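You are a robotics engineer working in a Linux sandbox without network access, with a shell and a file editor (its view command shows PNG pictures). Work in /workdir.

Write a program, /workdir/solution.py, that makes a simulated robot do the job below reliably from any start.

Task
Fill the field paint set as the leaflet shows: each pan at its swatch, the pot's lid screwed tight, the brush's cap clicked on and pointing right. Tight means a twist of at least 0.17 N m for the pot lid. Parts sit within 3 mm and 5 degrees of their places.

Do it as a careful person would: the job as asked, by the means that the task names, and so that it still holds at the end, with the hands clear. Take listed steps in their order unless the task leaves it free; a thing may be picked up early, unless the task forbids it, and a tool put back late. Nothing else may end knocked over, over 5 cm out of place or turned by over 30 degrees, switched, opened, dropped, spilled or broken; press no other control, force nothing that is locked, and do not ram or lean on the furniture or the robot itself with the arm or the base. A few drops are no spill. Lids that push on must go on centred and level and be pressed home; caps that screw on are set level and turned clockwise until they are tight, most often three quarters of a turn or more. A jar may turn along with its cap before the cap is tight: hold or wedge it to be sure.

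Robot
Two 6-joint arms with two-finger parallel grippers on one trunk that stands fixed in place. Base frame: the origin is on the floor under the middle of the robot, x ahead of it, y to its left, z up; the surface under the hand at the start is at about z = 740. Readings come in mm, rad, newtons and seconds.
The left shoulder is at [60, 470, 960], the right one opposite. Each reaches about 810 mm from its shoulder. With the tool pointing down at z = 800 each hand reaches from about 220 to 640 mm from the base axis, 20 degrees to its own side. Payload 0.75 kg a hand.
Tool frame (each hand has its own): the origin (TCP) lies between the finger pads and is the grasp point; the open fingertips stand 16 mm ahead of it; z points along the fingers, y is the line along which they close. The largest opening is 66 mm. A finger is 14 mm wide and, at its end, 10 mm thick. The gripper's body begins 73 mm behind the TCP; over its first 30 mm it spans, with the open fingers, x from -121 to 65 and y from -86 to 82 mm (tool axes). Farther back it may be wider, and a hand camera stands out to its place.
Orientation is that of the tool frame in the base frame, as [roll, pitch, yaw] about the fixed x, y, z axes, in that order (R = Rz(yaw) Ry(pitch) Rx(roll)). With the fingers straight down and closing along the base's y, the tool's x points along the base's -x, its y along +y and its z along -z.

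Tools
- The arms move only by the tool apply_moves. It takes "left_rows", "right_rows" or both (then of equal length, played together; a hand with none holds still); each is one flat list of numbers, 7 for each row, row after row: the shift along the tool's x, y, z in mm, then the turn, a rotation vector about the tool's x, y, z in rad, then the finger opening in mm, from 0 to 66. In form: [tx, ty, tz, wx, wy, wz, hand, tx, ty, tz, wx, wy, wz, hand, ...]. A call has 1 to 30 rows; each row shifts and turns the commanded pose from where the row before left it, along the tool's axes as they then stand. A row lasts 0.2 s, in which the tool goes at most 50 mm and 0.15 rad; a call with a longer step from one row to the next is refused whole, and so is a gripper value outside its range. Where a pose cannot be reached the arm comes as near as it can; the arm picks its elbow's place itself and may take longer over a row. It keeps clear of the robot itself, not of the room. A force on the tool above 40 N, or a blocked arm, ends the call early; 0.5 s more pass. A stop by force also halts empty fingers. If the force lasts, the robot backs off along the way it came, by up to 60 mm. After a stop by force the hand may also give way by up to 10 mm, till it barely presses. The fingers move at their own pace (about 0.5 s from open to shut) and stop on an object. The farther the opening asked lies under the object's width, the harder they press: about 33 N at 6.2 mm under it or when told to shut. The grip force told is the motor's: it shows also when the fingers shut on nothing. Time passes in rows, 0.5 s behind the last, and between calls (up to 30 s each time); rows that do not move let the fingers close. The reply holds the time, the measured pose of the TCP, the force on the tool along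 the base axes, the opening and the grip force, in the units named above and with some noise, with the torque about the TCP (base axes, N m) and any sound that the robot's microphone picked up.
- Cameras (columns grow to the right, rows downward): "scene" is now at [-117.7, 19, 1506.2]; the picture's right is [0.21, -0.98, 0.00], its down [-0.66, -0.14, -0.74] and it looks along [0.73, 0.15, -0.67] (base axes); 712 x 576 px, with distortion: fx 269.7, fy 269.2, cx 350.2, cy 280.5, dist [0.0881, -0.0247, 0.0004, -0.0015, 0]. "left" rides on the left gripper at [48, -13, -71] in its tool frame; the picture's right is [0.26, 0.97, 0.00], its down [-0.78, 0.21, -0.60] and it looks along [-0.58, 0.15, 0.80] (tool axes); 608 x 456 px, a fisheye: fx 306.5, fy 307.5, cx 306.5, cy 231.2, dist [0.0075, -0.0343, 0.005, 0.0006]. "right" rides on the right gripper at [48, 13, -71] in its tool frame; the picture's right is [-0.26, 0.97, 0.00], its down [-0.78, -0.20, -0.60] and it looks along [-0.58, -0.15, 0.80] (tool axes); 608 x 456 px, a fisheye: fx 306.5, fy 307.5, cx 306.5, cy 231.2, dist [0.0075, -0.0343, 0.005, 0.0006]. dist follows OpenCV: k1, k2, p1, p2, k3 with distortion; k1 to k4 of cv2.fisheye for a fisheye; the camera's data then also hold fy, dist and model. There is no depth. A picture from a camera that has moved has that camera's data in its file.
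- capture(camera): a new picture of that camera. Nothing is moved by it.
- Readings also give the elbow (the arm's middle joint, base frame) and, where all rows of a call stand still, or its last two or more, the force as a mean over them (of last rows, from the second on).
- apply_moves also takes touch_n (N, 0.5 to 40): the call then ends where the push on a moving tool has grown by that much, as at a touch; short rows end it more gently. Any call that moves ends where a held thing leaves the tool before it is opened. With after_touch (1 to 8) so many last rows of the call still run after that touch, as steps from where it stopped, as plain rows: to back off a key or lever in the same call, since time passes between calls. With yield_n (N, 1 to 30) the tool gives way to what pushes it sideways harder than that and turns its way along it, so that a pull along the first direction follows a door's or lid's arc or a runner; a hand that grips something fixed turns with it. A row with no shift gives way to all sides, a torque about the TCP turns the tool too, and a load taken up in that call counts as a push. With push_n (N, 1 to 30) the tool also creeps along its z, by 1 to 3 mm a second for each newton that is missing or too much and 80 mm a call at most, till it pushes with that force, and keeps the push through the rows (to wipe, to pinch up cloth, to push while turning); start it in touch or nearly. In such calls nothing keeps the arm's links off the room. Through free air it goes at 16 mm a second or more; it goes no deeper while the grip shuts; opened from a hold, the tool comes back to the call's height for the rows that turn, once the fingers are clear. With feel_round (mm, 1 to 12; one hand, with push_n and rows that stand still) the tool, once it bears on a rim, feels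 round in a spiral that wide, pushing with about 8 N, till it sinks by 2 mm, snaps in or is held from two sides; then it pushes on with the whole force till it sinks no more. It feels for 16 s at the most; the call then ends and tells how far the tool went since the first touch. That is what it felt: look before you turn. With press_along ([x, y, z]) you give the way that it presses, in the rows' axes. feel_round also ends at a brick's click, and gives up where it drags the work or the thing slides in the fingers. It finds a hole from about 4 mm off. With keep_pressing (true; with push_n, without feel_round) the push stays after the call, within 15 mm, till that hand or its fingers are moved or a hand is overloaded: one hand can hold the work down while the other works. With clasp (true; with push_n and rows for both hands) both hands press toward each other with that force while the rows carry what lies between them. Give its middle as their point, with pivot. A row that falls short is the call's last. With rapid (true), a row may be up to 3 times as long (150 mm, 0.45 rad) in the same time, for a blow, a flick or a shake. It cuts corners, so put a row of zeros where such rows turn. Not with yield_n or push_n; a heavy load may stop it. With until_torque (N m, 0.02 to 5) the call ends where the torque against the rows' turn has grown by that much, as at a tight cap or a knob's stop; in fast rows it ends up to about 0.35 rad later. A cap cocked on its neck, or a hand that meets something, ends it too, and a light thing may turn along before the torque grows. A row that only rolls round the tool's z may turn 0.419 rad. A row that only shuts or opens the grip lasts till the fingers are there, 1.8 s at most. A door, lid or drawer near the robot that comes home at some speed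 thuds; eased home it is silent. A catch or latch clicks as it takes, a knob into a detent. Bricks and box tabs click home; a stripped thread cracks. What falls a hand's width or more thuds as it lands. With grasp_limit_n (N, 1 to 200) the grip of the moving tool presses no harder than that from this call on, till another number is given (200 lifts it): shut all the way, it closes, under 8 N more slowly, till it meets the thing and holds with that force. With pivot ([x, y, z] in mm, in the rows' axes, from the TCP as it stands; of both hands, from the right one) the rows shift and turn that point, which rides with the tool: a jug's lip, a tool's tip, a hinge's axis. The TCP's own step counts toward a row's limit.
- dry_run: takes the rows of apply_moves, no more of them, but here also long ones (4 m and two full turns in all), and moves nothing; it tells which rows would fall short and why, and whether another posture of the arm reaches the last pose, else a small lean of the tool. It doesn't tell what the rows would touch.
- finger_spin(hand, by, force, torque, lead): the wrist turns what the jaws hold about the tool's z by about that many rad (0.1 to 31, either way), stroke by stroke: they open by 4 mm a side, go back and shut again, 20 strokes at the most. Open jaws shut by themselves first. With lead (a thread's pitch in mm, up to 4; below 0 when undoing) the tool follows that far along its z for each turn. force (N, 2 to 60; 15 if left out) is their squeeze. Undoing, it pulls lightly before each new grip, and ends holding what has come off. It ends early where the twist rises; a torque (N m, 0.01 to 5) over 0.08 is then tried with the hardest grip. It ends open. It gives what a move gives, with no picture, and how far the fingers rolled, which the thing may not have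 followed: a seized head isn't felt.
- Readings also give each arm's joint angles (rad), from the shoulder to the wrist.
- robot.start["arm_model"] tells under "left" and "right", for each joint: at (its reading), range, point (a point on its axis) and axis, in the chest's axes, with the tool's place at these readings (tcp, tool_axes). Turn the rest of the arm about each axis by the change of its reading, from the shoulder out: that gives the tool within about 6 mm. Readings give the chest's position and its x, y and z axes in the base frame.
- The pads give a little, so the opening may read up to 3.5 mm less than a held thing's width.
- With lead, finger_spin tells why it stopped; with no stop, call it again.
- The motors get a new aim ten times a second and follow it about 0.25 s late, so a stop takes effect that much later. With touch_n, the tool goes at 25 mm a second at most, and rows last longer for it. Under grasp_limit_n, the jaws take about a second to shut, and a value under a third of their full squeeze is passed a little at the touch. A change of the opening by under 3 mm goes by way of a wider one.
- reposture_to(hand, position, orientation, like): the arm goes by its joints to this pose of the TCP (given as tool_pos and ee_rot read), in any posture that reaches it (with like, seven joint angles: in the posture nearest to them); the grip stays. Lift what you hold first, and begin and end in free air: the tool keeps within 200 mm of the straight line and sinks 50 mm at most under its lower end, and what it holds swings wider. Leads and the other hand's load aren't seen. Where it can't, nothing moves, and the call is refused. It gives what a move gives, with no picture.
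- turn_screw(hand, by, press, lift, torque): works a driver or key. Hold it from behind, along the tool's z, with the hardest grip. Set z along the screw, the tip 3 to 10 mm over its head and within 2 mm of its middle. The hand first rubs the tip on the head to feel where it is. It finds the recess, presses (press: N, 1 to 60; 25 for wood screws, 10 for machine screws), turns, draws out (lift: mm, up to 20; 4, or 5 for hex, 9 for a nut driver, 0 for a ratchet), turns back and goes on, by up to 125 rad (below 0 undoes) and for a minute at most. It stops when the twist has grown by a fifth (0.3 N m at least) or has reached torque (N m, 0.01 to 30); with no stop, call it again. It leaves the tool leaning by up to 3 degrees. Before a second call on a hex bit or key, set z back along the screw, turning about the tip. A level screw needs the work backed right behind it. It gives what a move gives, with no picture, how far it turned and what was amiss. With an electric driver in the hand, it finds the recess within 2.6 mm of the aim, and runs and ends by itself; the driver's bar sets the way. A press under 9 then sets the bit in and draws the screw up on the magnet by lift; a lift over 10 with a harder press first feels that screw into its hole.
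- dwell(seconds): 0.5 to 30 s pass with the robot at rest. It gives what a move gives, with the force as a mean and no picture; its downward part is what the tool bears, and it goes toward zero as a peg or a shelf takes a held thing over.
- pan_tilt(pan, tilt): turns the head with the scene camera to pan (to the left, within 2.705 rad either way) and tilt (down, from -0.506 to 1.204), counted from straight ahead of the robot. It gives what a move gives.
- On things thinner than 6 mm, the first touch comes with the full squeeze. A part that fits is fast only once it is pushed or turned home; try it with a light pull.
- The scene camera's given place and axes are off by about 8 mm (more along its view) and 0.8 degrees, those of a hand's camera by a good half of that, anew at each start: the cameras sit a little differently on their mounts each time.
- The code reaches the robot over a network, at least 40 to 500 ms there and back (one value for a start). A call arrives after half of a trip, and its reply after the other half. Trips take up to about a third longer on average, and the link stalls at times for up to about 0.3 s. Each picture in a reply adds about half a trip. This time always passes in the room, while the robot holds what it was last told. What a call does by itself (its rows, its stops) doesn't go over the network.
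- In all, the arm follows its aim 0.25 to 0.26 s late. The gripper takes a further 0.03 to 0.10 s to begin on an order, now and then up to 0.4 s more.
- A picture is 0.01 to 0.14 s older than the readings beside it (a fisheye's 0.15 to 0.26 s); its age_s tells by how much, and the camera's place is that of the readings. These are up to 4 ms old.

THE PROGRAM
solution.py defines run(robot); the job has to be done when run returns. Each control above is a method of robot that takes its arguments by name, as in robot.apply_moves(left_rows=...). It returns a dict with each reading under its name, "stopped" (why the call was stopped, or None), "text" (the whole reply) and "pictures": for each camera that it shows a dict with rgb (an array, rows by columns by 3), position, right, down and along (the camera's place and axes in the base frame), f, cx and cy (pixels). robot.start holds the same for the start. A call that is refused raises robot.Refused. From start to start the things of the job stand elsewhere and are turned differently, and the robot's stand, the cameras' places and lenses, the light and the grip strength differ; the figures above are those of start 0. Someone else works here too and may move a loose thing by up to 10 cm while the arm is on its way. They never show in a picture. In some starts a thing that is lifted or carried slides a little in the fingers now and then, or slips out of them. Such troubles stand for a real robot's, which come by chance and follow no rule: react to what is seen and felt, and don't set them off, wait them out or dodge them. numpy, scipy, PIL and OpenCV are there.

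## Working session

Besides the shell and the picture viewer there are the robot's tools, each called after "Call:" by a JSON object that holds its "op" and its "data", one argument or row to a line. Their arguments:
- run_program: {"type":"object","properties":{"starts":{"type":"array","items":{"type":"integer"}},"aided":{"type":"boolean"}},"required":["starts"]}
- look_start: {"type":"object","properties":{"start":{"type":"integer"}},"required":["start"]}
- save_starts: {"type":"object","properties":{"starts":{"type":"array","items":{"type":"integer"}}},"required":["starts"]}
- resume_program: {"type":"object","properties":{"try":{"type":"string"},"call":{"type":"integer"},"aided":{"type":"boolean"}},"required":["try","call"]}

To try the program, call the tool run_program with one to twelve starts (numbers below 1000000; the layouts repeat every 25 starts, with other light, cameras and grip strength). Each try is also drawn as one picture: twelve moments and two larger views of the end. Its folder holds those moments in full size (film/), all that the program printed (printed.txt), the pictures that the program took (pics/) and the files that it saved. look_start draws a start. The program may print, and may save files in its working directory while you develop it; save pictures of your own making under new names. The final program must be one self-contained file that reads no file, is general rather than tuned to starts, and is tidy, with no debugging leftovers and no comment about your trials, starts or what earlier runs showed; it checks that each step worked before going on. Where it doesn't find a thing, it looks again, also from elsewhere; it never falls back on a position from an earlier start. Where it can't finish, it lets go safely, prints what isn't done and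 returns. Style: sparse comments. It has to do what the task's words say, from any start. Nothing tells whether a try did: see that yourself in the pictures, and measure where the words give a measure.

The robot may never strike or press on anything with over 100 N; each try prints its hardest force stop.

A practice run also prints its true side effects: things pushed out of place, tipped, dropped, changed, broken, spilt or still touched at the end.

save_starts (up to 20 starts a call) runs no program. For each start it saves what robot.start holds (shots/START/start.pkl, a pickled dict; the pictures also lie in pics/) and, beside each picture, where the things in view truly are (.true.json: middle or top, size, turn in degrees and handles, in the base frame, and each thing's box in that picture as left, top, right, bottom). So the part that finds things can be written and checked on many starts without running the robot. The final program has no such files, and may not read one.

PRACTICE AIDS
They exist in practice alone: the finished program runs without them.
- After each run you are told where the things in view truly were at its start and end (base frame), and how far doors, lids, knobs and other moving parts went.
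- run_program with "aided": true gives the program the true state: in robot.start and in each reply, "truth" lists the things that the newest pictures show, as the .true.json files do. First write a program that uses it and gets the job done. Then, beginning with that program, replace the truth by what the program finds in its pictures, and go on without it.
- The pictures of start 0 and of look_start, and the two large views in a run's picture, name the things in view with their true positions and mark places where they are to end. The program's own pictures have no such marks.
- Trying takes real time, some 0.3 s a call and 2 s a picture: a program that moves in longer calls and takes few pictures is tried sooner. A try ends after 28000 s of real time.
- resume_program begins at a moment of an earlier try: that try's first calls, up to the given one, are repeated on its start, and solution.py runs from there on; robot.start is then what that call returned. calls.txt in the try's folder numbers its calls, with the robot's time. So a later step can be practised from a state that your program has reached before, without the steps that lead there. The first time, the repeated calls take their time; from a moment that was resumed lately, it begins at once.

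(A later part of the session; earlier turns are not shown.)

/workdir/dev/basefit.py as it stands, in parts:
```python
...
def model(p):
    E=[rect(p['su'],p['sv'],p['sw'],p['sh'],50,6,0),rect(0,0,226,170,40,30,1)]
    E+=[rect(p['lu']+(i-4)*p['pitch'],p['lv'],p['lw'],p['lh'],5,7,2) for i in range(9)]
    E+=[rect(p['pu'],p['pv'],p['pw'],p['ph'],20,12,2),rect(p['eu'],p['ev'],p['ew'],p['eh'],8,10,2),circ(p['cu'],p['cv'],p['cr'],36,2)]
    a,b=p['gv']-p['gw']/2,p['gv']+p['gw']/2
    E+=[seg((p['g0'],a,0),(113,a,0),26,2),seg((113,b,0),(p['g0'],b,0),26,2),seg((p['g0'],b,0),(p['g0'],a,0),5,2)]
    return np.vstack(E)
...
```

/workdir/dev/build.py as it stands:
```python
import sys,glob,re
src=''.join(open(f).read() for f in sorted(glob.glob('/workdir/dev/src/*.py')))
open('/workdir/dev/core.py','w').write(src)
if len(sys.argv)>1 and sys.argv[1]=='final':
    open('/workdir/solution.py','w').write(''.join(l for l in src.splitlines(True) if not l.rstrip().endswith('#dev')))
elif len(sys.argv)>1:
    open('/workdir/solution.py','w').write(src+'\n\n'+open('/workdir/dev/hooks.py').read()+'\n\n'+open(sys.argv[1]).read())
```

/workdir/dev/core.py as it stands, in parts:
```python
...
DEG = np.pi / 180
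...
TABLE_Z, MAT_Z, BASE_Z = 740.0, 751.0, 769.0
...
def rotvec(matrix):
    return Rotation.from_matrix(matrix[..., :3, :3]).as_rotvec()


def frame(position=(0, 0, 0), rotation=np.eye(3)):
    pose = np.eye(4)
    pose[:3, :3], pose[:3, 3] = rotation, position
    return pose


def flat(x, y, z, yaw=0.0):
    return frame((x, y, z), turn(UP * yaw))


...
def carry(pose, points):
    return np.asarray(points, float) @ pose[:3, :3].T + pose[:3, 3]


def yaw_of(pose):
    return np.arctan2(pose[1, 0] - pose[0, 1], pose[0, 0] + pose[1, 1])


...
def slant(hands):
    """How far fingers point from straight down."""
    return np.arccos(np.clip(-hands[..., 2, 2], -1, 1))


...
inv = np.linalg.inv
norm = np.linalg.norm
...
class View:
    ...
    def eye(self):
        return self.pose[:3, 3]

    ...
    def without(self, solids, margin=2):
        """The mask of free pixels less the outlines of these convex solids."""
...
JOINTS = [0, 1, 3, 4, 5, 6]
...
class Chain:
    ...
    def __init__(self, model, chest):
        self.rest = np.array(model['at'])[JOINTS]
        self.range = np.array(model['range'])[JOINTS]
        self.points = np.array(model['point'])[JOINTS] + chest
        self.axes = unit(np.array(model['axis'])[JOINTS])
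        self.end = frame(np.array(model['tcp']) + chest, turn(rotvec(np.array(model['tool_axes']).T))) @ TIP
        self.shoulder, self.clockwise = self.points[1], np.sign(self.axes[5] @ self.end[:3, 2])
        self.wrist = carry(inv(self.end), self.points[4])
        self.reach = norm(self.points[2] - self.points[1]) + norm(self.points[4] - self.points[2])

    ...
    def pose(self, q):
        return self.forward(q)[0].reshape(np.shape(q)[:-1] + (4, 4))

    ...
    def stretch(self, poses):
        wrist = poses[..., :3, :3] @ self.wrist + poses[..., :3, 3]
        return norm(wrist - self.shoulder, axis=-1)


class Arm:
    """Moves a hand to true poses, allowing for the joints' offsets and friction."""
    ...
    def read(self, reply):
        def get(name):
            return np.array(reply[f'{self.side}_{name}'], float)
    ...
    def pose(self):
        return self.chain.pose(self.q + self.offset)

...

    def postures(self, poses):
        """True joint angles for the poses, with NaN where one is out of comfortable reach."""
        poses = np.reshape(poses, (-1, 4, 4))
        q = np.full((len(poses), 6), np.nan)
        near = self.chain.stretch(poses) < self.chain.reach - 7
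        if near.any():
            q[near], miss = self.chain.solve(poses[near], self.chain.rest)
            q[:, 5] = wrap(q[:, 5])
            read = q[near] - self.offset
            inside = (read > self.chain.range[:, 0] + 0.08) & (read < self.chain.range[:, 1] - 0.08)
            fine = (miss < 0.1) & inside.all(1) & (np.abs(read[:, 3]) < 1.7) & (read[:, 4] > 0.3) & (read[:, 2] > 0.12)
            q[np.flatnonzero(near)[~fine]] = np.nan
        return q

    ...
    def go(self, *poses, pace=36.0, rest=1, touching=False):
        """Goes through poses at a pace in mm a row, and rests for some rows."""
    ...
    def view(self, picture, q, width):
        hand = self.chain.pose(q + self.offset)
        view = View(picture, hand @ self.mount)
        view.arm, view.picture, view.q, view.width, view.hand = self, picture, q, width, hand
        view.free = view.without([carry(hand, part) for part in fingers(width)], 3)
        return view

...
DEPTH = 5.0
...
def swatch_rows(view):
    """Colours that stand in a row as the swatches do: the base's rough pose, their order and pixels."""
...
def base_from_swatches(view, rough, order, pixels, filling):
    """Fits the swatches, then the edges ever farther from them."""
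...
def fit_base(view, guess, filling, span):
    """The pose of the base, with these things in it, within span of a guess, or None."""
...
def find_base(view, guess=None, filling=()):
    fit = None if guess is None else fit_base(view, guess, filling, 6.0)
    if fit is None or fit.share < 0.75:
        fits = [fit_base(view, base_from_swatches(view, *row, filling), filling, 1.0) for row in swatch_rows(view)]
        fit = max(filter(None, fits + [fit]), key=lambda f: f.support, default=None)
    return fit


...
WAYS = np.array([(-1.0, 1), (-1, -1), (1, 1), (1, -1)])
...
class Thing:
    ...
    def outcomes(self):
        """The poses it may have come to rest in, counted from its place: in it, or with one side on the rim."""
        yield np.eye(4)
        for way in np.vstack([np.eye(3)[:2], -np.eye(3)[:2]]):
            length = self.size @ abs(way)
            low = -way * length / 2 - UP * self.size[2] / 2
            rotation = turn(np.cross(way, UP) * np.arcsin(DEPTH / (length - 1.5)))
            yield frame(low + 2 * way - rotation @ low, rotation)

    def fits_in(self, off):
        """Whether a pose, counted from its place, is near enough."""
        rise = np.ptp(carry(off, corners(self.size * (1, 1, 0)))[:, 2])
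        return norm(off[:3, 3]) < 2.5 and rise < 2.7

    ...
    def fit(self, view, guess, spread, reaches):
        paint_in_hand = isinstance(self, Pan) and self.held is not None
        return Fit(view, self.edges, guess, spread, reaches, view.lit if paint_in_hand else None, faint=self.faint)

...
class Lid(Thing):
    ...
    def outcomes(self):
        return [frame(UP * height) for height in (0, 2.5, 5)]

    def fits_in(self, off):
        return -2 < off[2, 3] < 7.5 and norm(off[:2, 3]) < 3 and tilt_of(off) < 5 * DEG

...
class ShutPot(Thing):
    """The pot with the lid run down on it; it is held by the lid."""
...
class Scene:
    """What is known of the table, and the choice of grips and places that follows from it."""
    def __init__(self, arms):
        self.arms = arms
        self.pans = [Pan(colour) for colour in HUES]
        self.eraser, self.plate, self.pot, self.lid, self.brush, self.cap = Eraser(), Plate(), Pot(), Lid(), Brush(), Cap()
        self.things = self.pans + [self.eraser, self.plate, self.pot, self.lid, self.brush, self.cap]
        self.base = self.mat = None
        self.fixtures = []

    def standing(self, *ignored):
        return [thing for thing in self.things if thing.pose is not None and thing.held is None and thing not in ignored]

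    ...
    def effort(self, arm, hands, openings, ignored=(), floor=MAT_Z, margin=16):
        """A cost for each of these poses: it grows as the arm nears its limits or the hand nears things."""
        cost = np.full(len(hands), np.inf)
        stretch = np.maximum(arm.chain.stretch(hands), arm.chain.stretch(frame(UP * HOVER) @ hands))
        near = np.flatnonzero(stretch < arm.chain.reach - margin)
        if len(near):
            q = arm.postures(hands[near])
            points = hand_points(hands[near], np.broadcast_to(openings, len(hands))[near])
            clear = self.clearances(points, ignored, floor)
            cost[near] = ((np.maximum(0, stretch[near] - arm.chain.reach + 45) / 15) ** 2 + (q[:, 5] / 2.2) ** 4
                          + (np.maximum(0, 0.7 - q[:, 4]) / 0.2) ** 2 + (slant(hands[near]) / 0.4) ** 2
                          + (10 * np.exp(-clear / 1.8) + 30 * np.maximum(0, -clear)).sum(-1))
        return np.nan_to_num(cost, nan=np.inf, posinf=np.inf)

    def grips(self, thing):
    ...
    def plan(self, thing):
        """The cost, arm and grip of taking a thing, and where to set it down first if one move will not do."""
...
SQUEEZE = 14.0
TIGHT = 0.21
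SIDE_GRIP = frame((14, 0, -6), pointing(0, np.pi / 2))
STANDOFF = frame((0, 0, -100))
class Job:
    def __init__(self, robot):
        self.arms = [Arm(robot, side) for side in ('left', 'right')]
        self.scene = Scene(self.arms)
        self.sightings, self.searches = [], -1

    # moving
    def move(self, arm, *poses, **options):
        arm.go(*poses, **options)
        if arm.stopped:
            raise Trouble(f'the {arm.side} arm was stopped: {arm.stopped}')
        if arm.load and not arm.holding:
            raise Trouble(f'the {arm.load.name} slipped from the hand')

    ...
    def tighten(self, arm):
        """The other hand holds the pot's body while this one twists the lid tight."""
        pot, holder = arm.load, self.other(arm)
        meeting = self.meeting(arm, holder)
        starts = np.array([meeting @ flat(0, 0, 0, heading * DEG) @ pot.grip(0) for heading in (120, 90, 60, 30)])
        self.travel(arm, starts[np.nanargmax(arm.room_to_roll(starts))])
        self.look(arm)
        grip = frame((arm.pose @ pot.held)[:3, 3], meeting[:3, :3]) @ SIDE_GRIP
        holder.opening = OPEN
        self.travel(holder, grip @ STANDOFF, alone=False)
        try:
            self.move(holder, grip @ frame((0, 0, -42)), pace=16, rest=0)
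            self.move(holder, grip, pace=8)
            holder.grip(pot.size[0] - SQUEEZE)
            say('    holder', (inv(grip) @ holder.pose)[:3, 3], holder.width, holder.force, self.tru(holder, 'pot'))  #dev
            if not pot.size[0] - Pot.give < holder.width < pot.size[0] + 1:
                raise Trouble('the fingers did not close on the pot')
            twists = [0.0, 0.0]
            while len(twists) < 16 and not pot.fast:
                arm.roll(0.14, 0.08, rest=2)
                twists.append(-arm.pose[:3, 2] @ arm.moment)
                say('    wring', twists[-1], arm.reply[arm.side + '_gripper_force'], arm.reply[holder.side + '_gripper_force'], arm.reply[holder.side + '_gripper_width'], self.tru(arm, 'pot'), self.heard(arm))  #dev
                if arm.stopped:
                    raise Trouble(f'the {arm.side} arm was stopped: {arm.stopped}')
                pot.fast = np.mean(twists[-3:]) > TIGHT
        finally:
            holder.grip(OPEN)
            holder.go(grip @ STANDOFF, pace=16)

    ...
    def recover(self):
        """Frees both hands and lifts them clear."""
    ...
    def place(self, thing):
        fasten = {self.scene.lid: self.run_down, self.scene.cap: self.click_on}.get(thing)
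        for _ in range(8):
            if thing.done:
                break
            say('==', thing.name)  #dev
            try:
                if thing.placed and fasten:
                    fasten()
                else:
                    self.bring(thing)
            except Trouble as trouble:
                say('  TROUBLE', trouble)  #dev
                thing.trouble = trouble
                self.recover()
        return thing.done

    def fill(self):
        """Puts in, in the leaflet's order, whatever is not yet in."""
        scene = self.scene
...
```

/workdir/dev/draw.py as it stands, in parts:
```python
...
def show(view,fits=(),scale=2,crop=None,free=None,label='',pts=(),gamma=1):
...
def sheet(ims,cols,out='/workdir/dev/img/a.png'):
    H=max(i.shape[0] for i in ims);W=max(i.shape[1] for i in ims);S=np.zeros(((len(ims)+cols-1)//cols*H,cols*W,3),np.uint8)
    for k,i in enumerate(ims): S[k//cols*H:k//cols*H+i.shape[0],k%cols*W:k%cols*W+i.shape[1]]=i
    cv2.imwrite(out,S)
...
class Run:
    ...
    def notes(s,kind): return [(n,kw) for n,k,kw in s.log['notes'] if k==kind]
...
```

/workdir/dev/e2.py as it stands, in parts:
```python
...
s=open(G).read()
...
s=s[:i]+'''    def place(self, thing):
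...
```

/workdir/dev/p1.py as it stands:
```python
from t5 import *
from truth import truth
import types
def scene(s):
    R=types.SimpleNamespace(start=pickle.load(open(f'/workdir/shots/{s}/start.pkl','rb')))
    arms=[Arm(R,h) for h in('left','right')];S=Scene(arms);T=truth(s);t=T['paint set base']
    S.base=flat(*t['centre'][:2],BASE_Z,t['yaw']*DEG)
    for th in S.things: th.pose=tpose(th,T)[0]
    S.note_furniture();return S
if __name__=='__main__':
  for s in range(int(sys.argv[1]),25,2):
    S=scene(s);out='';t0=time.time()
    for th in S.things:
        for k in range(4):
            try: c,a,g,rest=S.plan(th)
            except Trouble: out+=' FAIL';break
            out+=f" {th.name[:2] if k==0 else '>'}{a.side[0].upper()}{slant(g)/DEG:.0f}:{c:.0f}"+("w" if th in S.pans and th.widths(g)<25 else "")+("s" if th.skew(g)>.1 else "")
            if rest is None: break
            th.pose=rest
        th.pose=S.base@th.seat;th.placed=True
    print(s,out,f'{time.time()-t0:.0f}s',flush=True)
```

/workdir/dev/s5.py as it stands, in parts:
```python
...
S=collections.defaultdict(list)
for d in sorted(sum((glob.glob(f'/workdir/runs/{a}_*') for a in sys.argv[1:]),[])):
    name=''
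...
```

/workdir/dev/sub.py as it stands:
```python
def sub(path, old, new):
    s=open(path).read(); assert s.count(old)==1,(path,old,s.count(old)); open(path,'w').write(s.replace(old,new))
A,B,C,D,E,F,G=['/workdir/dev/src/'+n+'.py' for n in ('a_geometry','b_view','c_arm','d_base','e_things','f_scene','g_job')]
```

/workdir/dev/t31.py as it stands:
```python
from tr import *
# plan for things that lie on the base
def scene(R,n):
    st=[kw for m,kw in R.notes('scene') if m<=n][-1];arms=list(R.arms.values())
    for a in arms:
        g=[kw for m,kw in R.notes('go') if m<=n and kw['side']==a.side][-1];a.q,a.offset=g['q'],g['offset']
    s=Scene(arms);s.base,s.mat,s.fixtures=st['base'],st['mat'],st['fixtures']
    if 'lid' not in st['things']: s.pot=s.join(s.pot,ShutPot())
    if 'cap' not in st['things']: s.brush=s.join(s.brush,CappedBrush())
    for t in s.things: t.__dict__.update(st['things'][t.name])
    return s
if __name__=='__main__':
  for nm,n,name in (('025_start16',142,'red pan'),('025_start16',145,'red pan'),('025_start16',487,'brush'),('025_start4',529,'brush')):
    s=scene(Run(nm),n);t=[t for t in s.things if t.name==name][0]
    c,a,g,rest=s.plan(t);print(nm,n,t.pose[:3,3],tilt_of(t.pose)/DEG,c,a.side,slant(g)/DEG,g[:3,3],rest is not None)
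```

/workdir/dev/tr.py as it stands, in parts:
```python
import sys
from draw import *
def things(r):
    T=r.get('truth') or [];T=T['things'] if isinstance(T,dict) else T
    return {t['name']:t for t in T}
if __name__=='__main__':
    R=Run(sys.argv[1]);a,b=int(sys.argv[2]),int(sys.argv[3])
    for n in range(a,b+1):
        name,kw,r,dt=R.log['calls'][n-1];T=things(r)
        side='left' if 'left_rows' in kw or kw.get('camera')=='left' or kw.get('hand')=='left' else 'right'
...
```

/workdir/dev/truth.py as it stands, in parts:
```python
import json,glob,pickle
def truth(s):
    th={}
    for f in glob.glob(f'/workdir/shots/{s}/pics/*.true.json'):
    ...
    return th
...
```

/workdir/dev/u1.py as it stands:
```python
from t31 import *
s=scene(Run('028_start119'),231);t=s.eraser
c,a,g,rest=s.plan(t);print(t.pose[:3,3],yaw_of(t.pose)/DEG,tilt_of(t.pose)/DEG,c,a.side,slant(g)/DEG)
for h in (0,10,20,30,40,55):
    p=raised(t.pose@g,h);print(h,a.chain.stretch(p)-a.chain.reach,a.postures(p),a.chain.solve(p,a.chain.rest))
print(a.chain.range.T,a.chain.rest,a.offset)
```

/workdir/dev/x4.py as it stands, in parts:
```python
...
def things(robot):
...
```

View /workdir/dev/img/a.png

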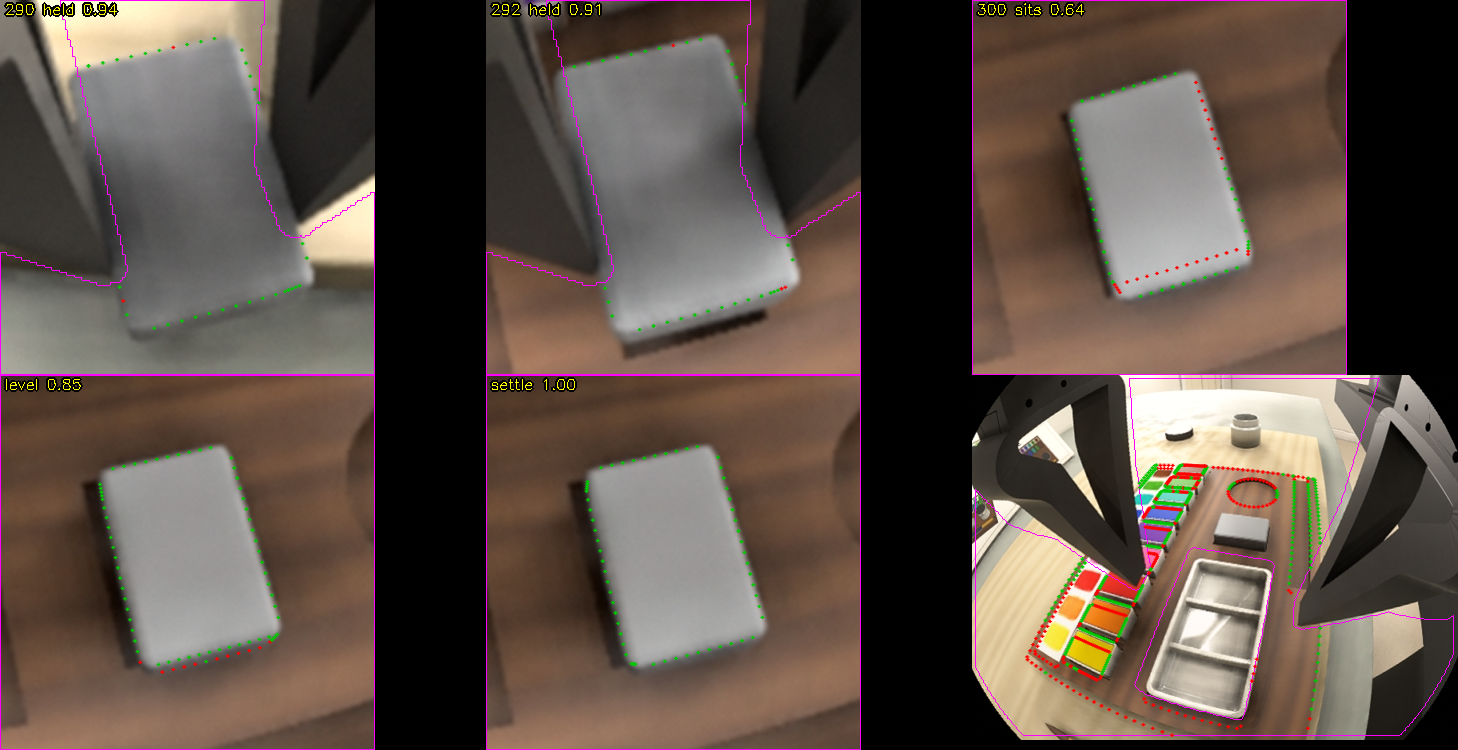

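```bash
cd /workdir/dev; cat h1.py; cat h7.py; cat d1.py; cat t5.py | head -30
```

```text
# gathers hold episodes and sits cases with truth into a pickle
from tr import *
NAME={'eraser':'grey eraser','mixing plate':'mixing plate','pot':'water pot','lid':'pot lid','brush':'pocket brush','cap':'brush cap'}
def tname(n): return NAME.get(n) or n.replace(' pan',' full pan')
out={'held':[],'sits':[]}
for d in sorted(glob.glob('../runs/0*')):
    nm=d.split('/')[-1]
    if int(nm[:3])<15 or not glob.glob(d+'/log.pkl'): continue
    try: R=Run(nm)
    except Exception as e: print(nm,e);continue
    if not R.log['calls'] or 'truth' not in R.log['calls'][0][2]: continue
    lines=open(d+'/log.txt').read().split('\n')
    bases={}
    for l in lines:
        w=l.replace('[',' ').replace(']',' ').split()
        if len(w)>7 and w[2]=='base': bases[int(w[0])]=[float(x) for x in w[3:8]]
    scenes=R.notes('scene')
    for n,k,kw in R.log['notes']:
        if k not in out or n not in R.views: continue
        T=things(R.log['calls'][n-1][2])
        if tname(kw['name']) not in T: continue
        sc=next((s for m,s in scenes if m>=n),None)
        out[k].append(dict(run=nm,n=n,name=kw['name'],pose=kw['pose'],prior=kw['prior'],true=T[tname(kw['name'])],tbase=T.get('paint set base'),
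                           base=sc['base'] if sc and n in bases and np.allclose(sc['base'][:3,3],bases[n][:3],atol=.02) else None,shut=bool(sc) and 'lid' not in sc['things']))
pickle.dump(out,open('cases.pkl','wb'));print({k:len(v) for k,v in out.items()})
from collections import defaultdict
E=defaultdict(list)
for c in out['held']:
    if c['base'] is None or c['tbase'] is None: continue
    p=c['pose'][:3,3] if c['name']!='brush' else carry(c['pose'],(23,0,0))
    e=(p-c['base'][:3,3])-(np.array(c['true']['centre'])-c['tbase']['centre']-UP*9)
    E[c['name']].append(e)
    if norm(e)>2.6: print(c['run'],c['n'],c['name'],e)
for k,v in E.items(): v=np.array(v);print(k,len(v),v.mean(0),v.std(0))
from h2 import *
import sys
from collections import defaultdict
alpha=float(sys.argv[1]);faint=float(sys.argv[2])
G=defaultdict(list)
for c in C['sits']:
    if c['base'] is None or (len(sys.argv)>3 and sys.argv[3] not in c['name']): continue
    v=run(c['run']).view(c['n']);th=make(c);th.held=None
    if 'pan' in c['name'] and alpha and th.colour!='brown':
        lack=1.1-cv2.cvtColor(np.float32([[(HUES[th.colour],0.85,0.85)]]),cv2.COLOR_HSV2RGB)[0,0]
        th.marks=rectangle(0,0,6.5,17.05,28.05,lack/lack.sum()-alpha/3,step=1.5);th.faint=faint
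    seat=c['base']@th.seat
    fs=[th.fit(v,seat@o,th.leeway,(5,4,3,2,2)) for o in th.outcomes()]
    oks=[bool(th.fits_in(inv(seat)@f.pose)) for f in fs]
    f=max(fs,key=lambda f:f.quality);off=inv(seat)@f.pose
    margin=max([g.quality for g,o in zip(fs,oks) if o],default=0)-max([g.quality for g,o in zip(fs,oks) if not o],default=0)
    b=c['tbase'];t=c['true']
    tp=carry(inv(flat(*b['centre'][:2],769,b['yaw']*DEG)),t['centre'])-th.seat[:3,3] if b else np.zeros(3)
    if c['name']=='brush': tp[0]-=23
    good=t['tilt']<=2 and tp[2]<1.3 and norm(tp[:2])<3 if c['name'] not in('lid','brush','cap') else True
    d=norm(v.eye-seat[:3,3])
    ok=f.share>th.clarity and f.seen>.4 and th.fits_in(off)
    key=c['name'].split()[-1]+('2' if isinstance(th,ShutPot) else '')
    G[key,good,d<175].append((margin,f.share,norm(off[:3,3])))
    if ok!=good or not good or c['name']=='cap': print('OK ' if ok==good else 'XX ',c['run'][:3]+c['run'][9:],c['n'],c['name'],'d%d m%.2f sh%.2f seen%.2f'%(d,margin,f.share,f.seen),off[:3,3].round(1),'t%.1f'%(tilt_of(off)/DEG),'true',tp.round(1),t['tilt'])
for k in sorted(G): v=np.array(G[k]);print(k,len(v),'min',v.min(0),'med',np.median(v,0),'max',v.max(0))
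from tr import *
NAME={'eraser':'grey eraser','mixing plate':'mixing plate','pot':'water pot','lid':'pot lid','brush':'pocket brush','cap':'brush cap'}
names=[a.replace('_',' ') for a in sys.argv[2:]]
for d in sorted(glob.glob(f'/workdir/runs/{sys.argv[1]}*')):
    R=Run(d.split('/')[-1]);out={}
    for n in sorted(R.views):
        if n not in R.files: continue
        T=things(R.log['calls'][n-1][2]);v=None
        if 'paint set base' not in T: continue
        b=T['paint set base'];B=flat(*b['centre'][:2],769,b['yaw']*DEG)
        for th in Scene([]).things:
            if th.name not in names and not(names==['pans'] and 'pan' in th.name): continue
            t=T.get(NAME.get(th.name) or th.name.replace(' pan',' full pan'))
            if not t or t['centre'][2]>775 or on_base(B,frame(t['centre'])): continue
            v=v or R.view(n,True)
            p=np.array([t['centre']],float)
            if not v.shows(p)[0]: continue
            f=th.find(v,B)
            ok=f is not None and norm(f.pose[:2,3]-p[0,:2])<(35 if th.name=='brush' else 20)
            out.setdefault(th.name,[]).append((n,ok,f is not None and not ok,t['tilt']))
    print(d[-11:],' | '.join(f"{k.split()[0]} t{o[-1][3]} {sum(x[1] for x in o)}/{len(o)} "+','.join(str(x[0])+'!'*int(x[2]) for x in o if not x[1])[:50] for k,o in out.items()),flush=True)
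from draw import *
import sys,time
NM={'eraser':'grey eraser','mixing plate':'mixing plate','pot':'water pot','lid':'pot lid','brush':'pocket brush','cap':'brush cap'}
def tpose(th,T):
    t=T[NM.get(th.name) or th.name.replace(' pan',' full pan')];c=np.array(t['centre'],float);yaw=t['yaw']*DEG
    if th.name in('brush','cap'):
        yaw+=np.pi/2
        if th.name=='brush': c-=22*np.array([np.cos(yaw),np.sin(yaw),0])
    return flat(*c,yaw),t['tilt']%90
def data(starts=(0,3,4,8,13,15,16,22)):
    for s in starts:
        R=Run(f'013_start{s}');T=R.notes('truth')[0][1]['T'];V=[R.view(n,True) for n in sorted(R.views)]
        t=T['paint set base'];W={}
        for v in V:
            if v.arm.side not in W and (b:=find_base(v)): W[v.arm.side]=flat(*b.pose[:2,3],0,yaw_of(b.pose))@inv(flat(*t['centre'][:2],0,t['yaw']*DEG))
        yield s,T,V,W
if __name__=='__main__':
  TH=[eval(n+'()') if n!='Pan' else None for n in sys.argv[1].split(',')]
  if None in TH: TH=[Pan(c) for c in HUES]
  stat={};ims=[]
  for s,T,V,W in data():
    for th in TH:
        P0,tilt=tpose(th,T);row=''
        for v in V:
            P=W[v.arm.side]@P0;t0=time.time();f=th.find(v,W[v.arm.side]@flat(*T['paint set base']['centre'][:2],BASE_Z,T['paint set base']['yaw']*DEG));stat.setdefault('T',[]).append(time.time()-t0)
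            d=norm(v.eye-P[:3,3]);vis=(sample(v.free,v.project(carry(P,corners(th.size))),cv2.INTER_NEAREST)>0).all() and v.covers(P[:3,3])[0] and d<280 and (v.eye[2]-P[2,3])/d>.55
            if f is None: c='-' if vis else ' '
            else:
                e=inv(P)@f.pose;c='X' if norm(e[:3,3])>25 else 'y' if th.period and abs(wrap(yaw_of(e),th.period))>.2 else 't' if abs(tilt_of(f.pose)/DEG-tilt)>7 else 'z' if abs(f.pose[2,3]-P[2,3])>5 else 'o'
            if c in sys.argv[2]: ims.append(show(v,[f],scale=1.8,crop=around(v,(f.pose if f else P)[:3,3],60),label=f'{s} {v.call} {c} {d:.0f} '+(f'{f.share:.2f} {tilt_of(f.pose)/DEG:.0f} {f.pose[2,3]-P[2,3]:.0f}' if f else '')))
```

```bash
cd /workdir/dev; export OMP_NUM_THREADS=1 OPENBLAS_NUM_THREADS=1; cat > u5.py <<'EOF'
# views in which the base was looked for: where it was missed or weak
from t31 import *
import re
for d in sorted(glob.glob('/workdir/runs/028_*')):
    L=open(d+'/log.txt').read().split('\n');B={};want={}
    for l in L:
        w=l.replace('[',' ').replace(']',' ').split()
        if len(w)>7 and w[2]=='base': B[int(w[0])]=float(w[8])
        if len(w)>3 and w[2]=='sits': want[int(w[0])]=w[3]
        if len(w)>3 and w[2]=='seek': want[int(w[0])]='seek'
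    print(d[-8:],len(B),'missed',[(n,k) for n,k in want.items() if n not in B and k!='seek'],'weak',[(n,s) for n,s in B.items() if s<0.72])
EOF
timeout 100 python u5.py | cut -c1-330
```

```text
start100 40 missed [] weak []
start103 40 missed [] weak []
start104 41 missed [] weak [(285, 0.65)]
start108 46 missed [] weak []
start113 41 missed [(264, 'mixing'), (283, 'mixing')] weak []
start116 54 missed [(491, 'cap')] weak [(188, 0.7), (229, 0.69), (268, 0.7), (277, 0.64), (281, 0.69), (408, 0.7), (510, 0.7)]
start118 42 missed [] weak []
start119 38 missed [] weak [(188, 0.7), (221, 0.68), (229, 0.68)]
start120 40 missed [] weak []
start121 46 missed [] weak []
start122 47 missed [] weak []
start123 42 missed [] weak []
```

```bash
cd /workdir/dev; export OMP_NUM_THREADS=1 OPENBLAS_NUM_THREADS=1; cat > u6.py <<'EOF'
from t31 import *
ims=[]
for nm,n,th in (('113',264,'plate'),('113',283,'plate'),('116',491,'cap'),('116',277,None),('119',221,None),('104',285,None)):
    R=Run('028_start'+nm);s=scene(R,n-1);v=R.view(n);T=things(R.log['calls'][n-1][2])
    if th: t=getattr(s,th);v.free=v.without([carry(s.base@t.seat,t.solid)],4)
    for t in s.things:
        if t.held is not None and not th: v.free=v.without([carry(v.hand@t.held,t.solid)],4)
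    fill=[t for t in s.standing() if t.placed]
    g=flat(*s.base[:2,3],BASE_Z,yaw_of(s.base));f=find_base(v,g,fill);fb=f or v.last_base
    print(nm,n,f is not None,round(fb.share,2),fb.support,fb.pose[:3,3],s.base[:3,3],scene(R,n+8).base[:3,3])
    ims.append(show(v,[fb],scale=.85,label=f'{nm} {n}'))
sheet(ims,3)
EOF
timeout 100 python u6.py
```

```text
113 264 False 0.52 361 [336.47 -41.61 769.43] [338.3  -47.82 769.06] [336.19 -46.22 769.2 ]
113 283 False 0.55 382 [335.83 -41.42 769.46] [336.28 -46.36 769.42] [336.28 -46.36 769.42]
116 491 False 0.59 330 [394.31  -6.68 766.92] [393.83  -8.66 769.33] [393.83  -8.66 769.33]
116 277 True 0.64 214 [394.04  -3.49 769.9 ] [392.84  -8.31 768.64] [394.23  -8.91 767.67]
119 221 True 0.68 421 [344.41 -48.72 769.38] [344.25 -48.52 769.57] [345.49 -47.56 769.55]
104 285 True 0.65 348 [ 357.28 -101.62  768.96] [ 356.85 -100.34  769.04] [ 357.28 -101.62  768.96]
```

View /workdir/dev/img/a.png

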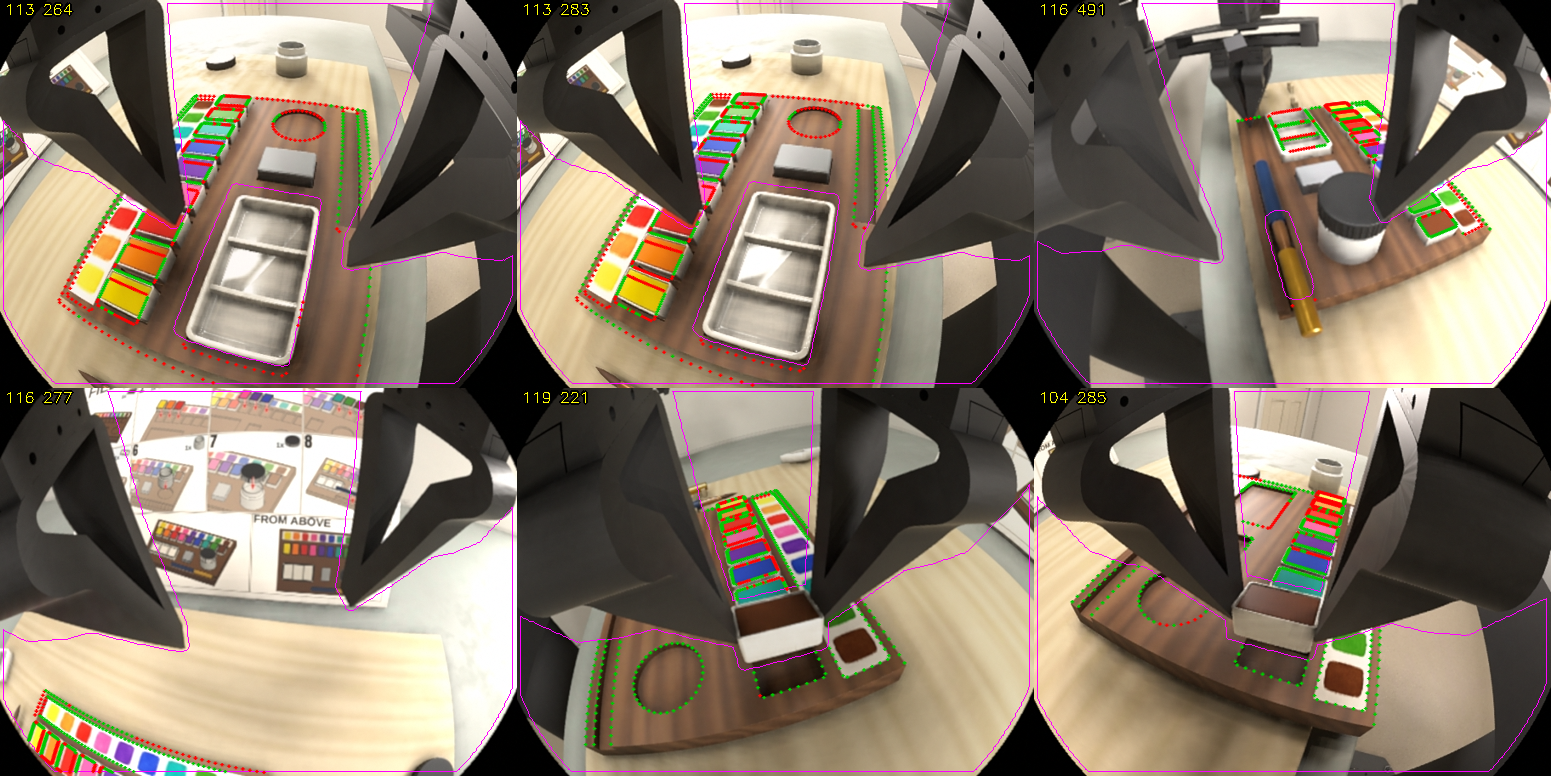

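```bash
cd /workdir/dev; export OMP_NUM_THREADS=1 OPENBLAS_NUM_THREADS=1; cat > e1.py <<'EOF'
from sub import *
sub(D,'''        fits = [fit_base(view, base_from_swatches(view, *row, filling), filling, 1.0) for row in swatch_rows(view)]
''','''        guesses = [guess] * (guess is not None) + [base_from_swatches(view, *row, filling) for row in swatch_rows(view)]
        fits = [fit_base(view, start, filling, 1.5) for start in guesses]
''')
sub(E,'''        """The poses it may have come to rest in, counted from its place: in it, or with one side on the rim."""
        yield np.eye(4)
''','''        """The poses it may have come to rest in, counted from its place: in it, on top, or with one side on the rim."""
        yield np.eye(4)
        yield from (frame((*2 * way, DEPTH)) for way in WAYS)
''')
sub(C,'''    def postures(self, poses):
        """True joint angles for the poses, with NaN where one is out of comfortable reach."""
''','''    def postures(self, poses, slack=0.0):
        """True joint angles for the poses, with NaN where one is out of comfortable reach."""
''')
sub(C,'''            inside = (read > self.chain.range[:, 0] + 0.08) & (read < self.chain.range[:, 1] - 0.08)
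            fine = (miss < 0.1) & inside.all(1) & (np.abs(read[:, 3]) < 1.7) & (read[:, 4] > 0.3) & (read[:, 2] > 0.12)
            q[np.flatnonzero(near)[~fine]] = np.nan
''','''            fine = (miss < 0.1) & ((read > self.chain.lowest + slack) & (read < self.chain.highest - slack)).all(1)
            q[np.flatnonzero(near)[~fine]] = np.nan
''')
sub(C,'''        self.range = np.array(model['range'])[JOINTS]
''','''        low, high = np.array(model['range'])[JOINTS].T
        self.lowest = np.maximum(low + 0.08, (-4, -4, 0.12, -1.7, 0.3, -4))
        self.highest = np.minimum(high - 0.08, (4, 4, 4, 1.7, 4, 4))
''')
sub(F,'''            q = arm.postures(hands[near])
''','''            q = arm.postures(hands[near], slack=0.12)
''')
sub(F,'''        return np.nan_to_num(cost, nan=np.inf, posinf=np.inf)
''','''        for pose in self.shunned:
            cost += 4 * (norm(hands[:, :2, 3] - pose[:2, 3], axis=1) < 30) * (norm(rotvec(inv(pose) @ hands), axis=1) < 0.4)
        return np.nan_to_num(cost, nan=np.inf, posinf=np.inf)
''')
sub(F,'''        """A cost for each of these poses: it grows as the arm nears its limits or the hand nears things."""''',
'''        """A cost for each of these poses: it grows near the arm's limits, near things, and where a step has failed."""''')
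sub(F,'''        self.fixtures = []
''','''        self.fixtures, self.shunned = [], []
''')
sub(G,'''        arm.go(*poses, **options)
''','''        self.goal = poses[-1]
        arm.go(*poses, **options)
''')
sub(G,'''        self.sightings, self.searches = [], -1
''','''        self.sightings, self.searches, self.goal = [], -1, None
''')
sub(G,'''                thing.trouble = trouble
                self.recover()
        return thing.done
''','''                thing.trouble = trouble
                self.scene.shunned.append(self.goal)
                self.recover()
        self.scene.shunned.clear()
        return thing.done
''')
sub(G,'''            twists = [0.0, 0.0]
''','''            twists = [0.0]
''')
sub(G,'np.mean(twists[-3:]) > TIGHT','np.mean(twists[-2:]) > TIGHT')
sub(G,'TIGHT = 0.21\n','TIGHT = 0.215\n')
EOF
python e1.py; python build.py; timeout 100 python u6.py; timeout 100 python u1.py | head -3; cat > u7.py <<'EOF'
from t31 import *
from collections import defaultdict
NAME={'eraser':'grey eraser','mixing plate':'mixing plate','pot':'water pot','lid':'pot lid','brush':'pocket brush','cap':'brush cap'}
G=defaultdict(list)
for d in sorted(sum((glob.glob(f'/workdir/runs/{a}_*') for a in sys.argv[2:]),[])):
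    R=Run(d.split('/')[-1]);S=R.notes('scene')
    for n,kw in R.notes('sits'):
        if n not in R.views or kw['name'] in('lid','brush','cap') or sys.argv[1] not in kw['name']: continue
        st=[s for m,s in S if m<=n][-1];shut='lid' not in st['things']
        th=ShutPot() if kw['name']=='pot' and shut else [t for t in Scene([]).things if t.name==kw['name']][0]
        T=things(R.log['calls'][n-1][2]);t=T.get(NAME.get(th.name) or th.name.replace(' pan',' full pan'))
        if not t: continue
        v=R.view(n);seat=kw['prior']
        fs=[th.fit(v,seat@o,th.leeway,(5,4,3,2,2)) for o in th.outcomes()];oks=[bool(th.fits_in(inv(seat)@f.pose)) for f in fs]
        q=np.array([f.quality for f in fs]);oks=np.array(oks);a=q[oks].max() if oks.any() else 0
        top=np.zeros(len(q),bool);top[1:5]=True
        good=t['tilt']<=2 and t['centre'][2]<769+th.seat[2,3]+1.3
        f=fs[np.argmax(q*oks)]
        row=(a-max(q[~oks&top],default=0),a-max(q[~oks&~top],default=0),f.share)
        G[th.name.split()[-1]+'2'*isinstance(th,ShutPot),good].append(row)
        if not good or min(row[:2])<0.02: print(d[-8:],n,th.name,good,'d%d'%norm(v.eye-seat[:3,3]),np.array(row),t['tilt'])
for k in sorted(G): v=np.array(G[k]);print(k,len(v),'min',v.min(0),'5%',np.percentile(v,5,0),'med',np.median(v,0))
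EOF
timeout 500 python u7.py "" 028
```

```text
113 264 True 0.89 628 [336.44 -46.2  769.16] [338.3  -47.82 769.06] [336.19 -46.22 769.2 ]
113 283 True 0.89 612 [335.82 -45.81 769.25] [336.28 -46.36 769.42] [336.28 -46.36 769.42]
116 491 False 0.59 335 [394.11  -6.86 767.17] [393.83  -8.66 769.33] [393.83  -8.66 769.33]
116 277 True 0.64 214 [394.04  -3.49 769.9 ] [392.84  -8.31 768.64] [394.23  -8.91 767.67]
119 221 True 0.68 418 [344.41 -48.71 769.38] [344.25 -48.52 769.57] [345.49 -47.56 769.55]
104 285 True 0.65 350 [ 357.29 -101.62  768.96] [ 356.85 -100.34  769.04] [ 357.28 -101.62  768.96]
[ 593.38 -271.92  739.17] 19.305869566657034 8.810594189444856 23.78012770660533 right 30.99999999999998
0 -61.267849023725944 [[ 0.59  1.01  1.1  -0.77  1.11  2.01]] (array([ 0.59,  1.01,  1.1 , -0.77,  1.11,  2.01]), array([0.]))
10 -62.03978217128588 [[ 0.59  0.99  1.11 -0.77  1.12  2.  ]] (array([ 0.59,  0.99,  1.11, -0.77,  1.12,  2.  ]), array([0.]))
start100 512 eraser True d135 [0. 0. 0.] 0
start100 512 pot True d153 [0. 0. 0.] 0
start103 438 eraser True d136 [0. 0. 0.] 0
start103 438 pot True d155 [0. 0. 0.] 0
start104 519 green pan True d162 [-0.03  0.    0.  ] 0
start108 61 yellow pan False d133 [-0.05 -0.3   0.75] 10
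start108 462 eraser True d137 [0. 0. 0.] 0
start108 462 pot True d159 [0. 0. 0.] 0
start113 264 mixing plate True d133 [-0.87 -0.52  0.61] 0
start113 444 eraser True d139 [0. 0. 0.] 0
start113 444 pot True d161 [0. 0. 0.] 0
start116 300 eraser False d142 [-0.8  -0.56  0.49] 0
start116 507 eraser True d137 [0. 0. 0.] 0
start116 507 pot True d157 [0. 0. 0.] 0
start118 517 eraser True d136 [0. 0. 0.] 0
start118 517 pot True d157 [0. 0. 0.] 0
start119 418 pot True d158 [0. 0. 0.] 0
start120 455 eraser True d136 [0. 0. 0.] 0
start120 455 pot True d158 [0. 0. 0.] 0
start121 546 pot True d158 [-0.03 -0.24  0.78] 0
start121 549 pot True d119 [ 0.51 -0.    0.92] 0
start122 500 eraser True d136 [0. 0. 0.] 0
start122 500 pot True d157 [0. 0. 0.] 0
start123 479 eraser True d137 [-0.01  0.09  0.88] 0
start123 479 pot True d159 [0. 0. 0.] 0
('eraser', np.False_) 1 min [-0.8  -0.56  0.49] 5% [-0.8  -0.56  0.49] med [-0.8  -0.56  0.49]
('eraser', np.True_) 31 min [-0.01  0.    0.  ] 5% [0. 0. 0.] med [0.17 0.11 0.85]
('pan', False) 1 min [-0.05 -0.3   0.75] 5% [-0.05 -0.3   0.75] med [-0.05 -0.3   0.75]
('pan', np.True_) 218 min [-0.03  0.    0.  ] 5% [0.17 0.13 1.  ] med [0.28 0.28 1.  ]
('plate', np.True_) 25 min [-0.87 -0.52  0.61] 5% [0.09 0.05 0.82] med [0.38 0.1  0.97]
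('pot', np.True_) 12 min [0.45 0.05 0.89] 5% [0.45 0.07 0.9 ] med [0.53 0.13 0.94]
('pot2', np.True_) 35 min [-0.03 -0.24  0.  ] 5% [ 0. -0.  0.] med [0.49 0.05 0.9 ]Traceback (most recent call last):
  File "/workdir/dev/u1.py", line 6, in <module>
    print(a.chain.range.T,a.chain.rest,a.offset)
          ^^^^^^^^^^^^^
AttributeError: 'Chain' object has no attribute 'range'
```

```bash
cd /workdir/dev; export OMP_NUM_THREADS=1 OPENBLAS_NUM_THREADS=1; (timeout 560 python p1.py 0 > o1.txt 2>&1 &) ; timeout 560 python p1.py 1 > o2.txt 2>&1; sleep 10; cat o1.txt o2.txt | sort -n | cut -c1-220
```

```text
0  yeL38:17w >L8:4 orR24:17w >L16:5 reL24:14w >L8:4 piR8:14 >L16:6 puL31:12 blR24:17w >L16:6 teL8:4 grL16:inf brL8:5 erR45:28s >R8:4 miL8:3 poR0:2 liR0:3 brL0:3 caL0:14 >L8:6 17s
1  yeL16:inf orR38:15 reL31:22s >L8:4 piR16:8 puR31:9 blR8:12w >R8:4 teL16:6 grR45:29ws >R8:4 brL31:13 erR8:3 miL0:4 poR0:3 liR0:3 brL0:3 caL8:55 >R24:52 12s
2  yeL16:inf orR16:5 reL38:18 >L8:5 piR8:4 puR16:4 blR16:16w >R8:5 teL38:19 grR8:4 brR38:19w >R8:4 erR8:3 miL0:3 poR8:3 liR0:3 brL16:4 caL0:21 >R31:12 10s
3  yeL38:28s >L16:5 orR24:7 reL24:8 piR16:4 puR16:4 blR38:19 teL16:6 grR38:25ws >R8:4 brL31:12 erR8:3 miL0:3 poR0:3 liR0:3 brL8:4 caL16:55 >R24:49 10s
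4  yeL16:inf orR16:5 reL24:17w >R16:5 piR8:4 puR24:7 blR16:5 teL16:5 grR38:19w >R8:4 brL31:9 erL38:26s >R8:4 miL0:24 >L38:17 poR0:3 liR0:3 brL24:9 caL0:14 >L8:6 15s
5  yeL38:24ws >L8:4 orL38:17 reL24:14w >L8:4 piR8:15 >L16:6 puL16:13w >L8:4 blR24:6 teL0:5 grL38:26s >L0:5 brL8:6 erR8:4 miL0:3 poR0:3 liR0:3 brL0:3 caL0:16 >L8:9 16s
6  yeL38:45s >L8:3 orR31:9 reL24:8 piR16:5 puR31:9 blR31:9 teL8:5 grL16:inf brL24:8 erR8:3 miL8:3 poR0:3 liR0:3 brL0:3 caL0:30 >L31:23 11s
7  yeL45:28s >L8:4 orR31:9 reL31:12 piR16:5 puR31:9 blR24:6 teL8:5 grR38:25ws >R8:4 brL16:7 erR16:4 miL8:3 poR0:2 liR0:3 brL0:3 caL0:31 >L31:23 12s
8  yeR31:17w >R16:4 orR16:4 reL38:25s >L8:4 piR8:4 puR8:5 blR8:4 teL16:7 grR24:15w >R8:4 brR24:6 erR8:3 miL0:3 poR8:3 liR0:3 brL8:4 caL0:18 >R24:8 12s
9  yeR31:14w orR8:4 reL38:17w >L8:4 piR8:4 puR8:4 blR8:4 teL16:7 grR24:6 brR24:6 erR8:3 miL16:4 poR0:3 liR0:3 brL8:4 caL0:17 >R16:8 9s
10  yeL16:inf orR24:7 reL31:12 piR16:4 puR31:16w >R8:4 blR16:4 teL16:6 grL16:inf brL38:20 erR8:3 miL8:3 poR0:3 liR0:3 brL8:4 caL31:65 >R8:38 8s
11  yeL16:inf orR31:10 reL24:10 piR16:6 puR24:14w >R16:4 blR16:12w >R8:4 teL16:6 grR45:28ws >R8:4 brR38:16 erR8:3 miL8:3 poR0:2 liR0:3 brL0:4 caL31:224 13s
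12  yeR31:17w >R16:4 orR16:4 reL38:17w >L8:4 piR8:4 puR8:4 blR8:4 teL16:6 grR16:13w >R8:4 brR24:6 erR8:3 miL45:29s >L16:4 poR8:3 liR0:3 brL8:4 caL0:18 >R24:8 12s
13  yeR24:15w >R16:5 orR16:5 reL31:12 piR8:4 puR8:4 blR8:4 teL16:6 grR24:14w >R8:4 brR24:6 erR8:3 miL0:3 poR0:3 liR0:3 brL8:4 caL0:18 >R24:9 11s
14  yeL31:13 orR0:17 >R31:10 reL24:8 piR16:6 puR31:9 blR24:14w >R8:4 teL8:6 grL38:48ws >L16:6 brL24:8 erR8:4 miL0:3 poR0:3 liR0:3 brL0:3 caL0:31 >L31:23 13s
15  yeL16:inf orR24:7 reL16:inf piR16:5 puR24:5 blR8:4 teL24:8 grR16:12w >R8:4 brR45:27s >R8:4 erR8:4 miL0:4 poR0:3 liR0:3 brL8:4 caL24:69 >R16:41 10s
16  yeL16:inf orR31:11 reL31:16w >L0:4 piR16:6 puR31:9 blR24:6 teL16:11 grR24:5 brL31:12 erR8:3 miL0:3 poR0:3 liR0:3 brL0:3 caL31:224 7s
17  yeL16:inf orR31:9 reL38:17w >L8:4 piR16:5 puR31:9 blR16:5 teL16:6 grR31:9 brL31:13 erR8:3 miL8:4 poR0:3 liR0:3 brL8:4 caL31:224 8s
18  yeL16:inf orR8:17w >R31:10 reL45:20 >L8:4 piR16:5 puR45:20 >R16:4 blR16:4 teL16:6 grR24:6 brL38:19 erR24:5 miL0:3 poR0:3 liR0:3 brL0:3 caL8:55 >R24:51 11s
19  yeR24:15w >R16:5 orR16:4 reL38:22w >L8:7 piR8:4 puR8:4 blR8:4 teR31:9 grR24:6 brR24:6 erR31:42s >R8:3 miL8:3 poR0:3 liR0:3 brL8:4 caL0:18 >R24:9 12s
20  yeL31:23ws >L8:4 orR31:11 reL24:14w >L8:4 piR24:6 puR24:7 blR31:22ws >R8:4 teL8:4 grR38:24ws >R8:4 brL8:5 erR8:3 miL0:3 poR0:3 liR0:3 brL0:3 caL0:18 >L16:10 15s
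21  yeR38:29ws >R24:8 orR16:5 reL38:26ws >L0:5 piR8:4 puR16:4 blR8:11w >R8:4 teL24:8 grR16:12w >R8:4 brR38:18w >R8:4 erR31:9 miL8:4 poR0:3 liR0:3 brL8:4 caL0:21 >R31:12 14s
22  yeL16:inf orR24:7 reL38:19w >L0:5 piR16:4 puR31:16w >R8:4 blR16:4 teL16:6 grR31:16w >R8:4 brL31:13 erR16:4 miL8:3 poR0:3 liR0:3 brL8:4 caL31:224 11s
23  yeL16:inf orR24:6 reL38:19 >L8:4 piR16:5 puR24:6 blR24:5 teL16:6 grR38:26ws >R8:4 brL38:20 erR8:3 miL0:3 poR8:3 liR0:3 brL8:4 caL0:32 >R38:23 14s
```

```bash
cd /workdir/dev; export OMP_NUM_THREADS=1 OPENBLAS_NUM_THREADS=1; cat > u8.py <<'EOF'
from p1 import *
P=Arm.postures
for s,name in ((1,'yellow pan'),(2,'yellow pan'),(0,'green pan'),(11,'cap'),(1,'cap'),(4,'mixing plate')):
    S=scene(s);th=[t for t in S.things if t.name==name][0]
    if name=='cap':
        for t in S.things[:-1]: t.pose=S.base@t.seat;t.placed=True
    for sl in (0,0.12):
        Arm.postures=lambda self,poses,slack=0:P(self,poses,slack and sl)
        c,a,g,rest=S.plan(th);print(s,name,sl,round(c,1),a.side,slant(g)/DEG,P(a,th.pose@g),a.chain.stretch(th.pose@g)-a.chain.reach,rest is None)
print(a.chain.lowest,a.chain.highest)
EOF
timeout 200 python u8.py
```

```text
1 yellow pan 0 25.8 left 37.99999999999999 [[ 0.61  1.14  0.77  0.53  0.73 -0.88]] -24.38321259761335 False
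1 yellow pan 0.12 inf left 15.999999999999972 [[nan nan nan nan nan nan]] 134.24844407576666 True
2 yellow pan 0 21.5 right 37.99999999999999 [[ 0.69  1.07  0.9  -0.15  0.52  0.22]] -36.96478127323519 False
2 yellow pan 0.12 inf left 15.999999999999972 [[nan nan nan nan nan nan]] 82.48374272341107 True
0 green pan 0 48.2 left 45.00000000000001 [[ 0.78  1.1   0.91 -0.54  0.43  0.72]] -38.20951928845136 False
0 green pan 0.12 inf left 15.999999999999972 [[nan nan nan nan nan nan]] 143.62361670626956 True
11 cap 0 20.2 left 0.0 [[0.69 0.5  1.88 0.   0.77 0.69]] -201.83864486805732 False
11 cap 0.12 224.2 left 31.000000000000004 [[ 0.91  0.41  2.2  -1.21  0.45  2.  ]] -280.47113833085865 True
1 cap 0 20.0 left 0.0 [[0.69 0.5  1.88 0.   0.76 0.69]] -201.82216608350757 False
1 cap 0.12 54.8 left 8.000000000000027 [[ 0.74  0.45  1.98 -0.16  0.62  0.86]] -224.64322672432394 False
4 mixing plate 0 34.6 left 37.99999999999999 [[ 0.61  0.97  1.13 -0.14  1.7   2.94]] -64.1846607407241 True
4 mixing plate 0.12 inf left 15.999999999999972 [[nan nan nan nan nan nan]] -249.72208997386798 True
[-2.97 -1.74  0.12 -1.7   0.3  -2.97] [2.97 1.14 3.03 1.7  2.12 2.97]
```

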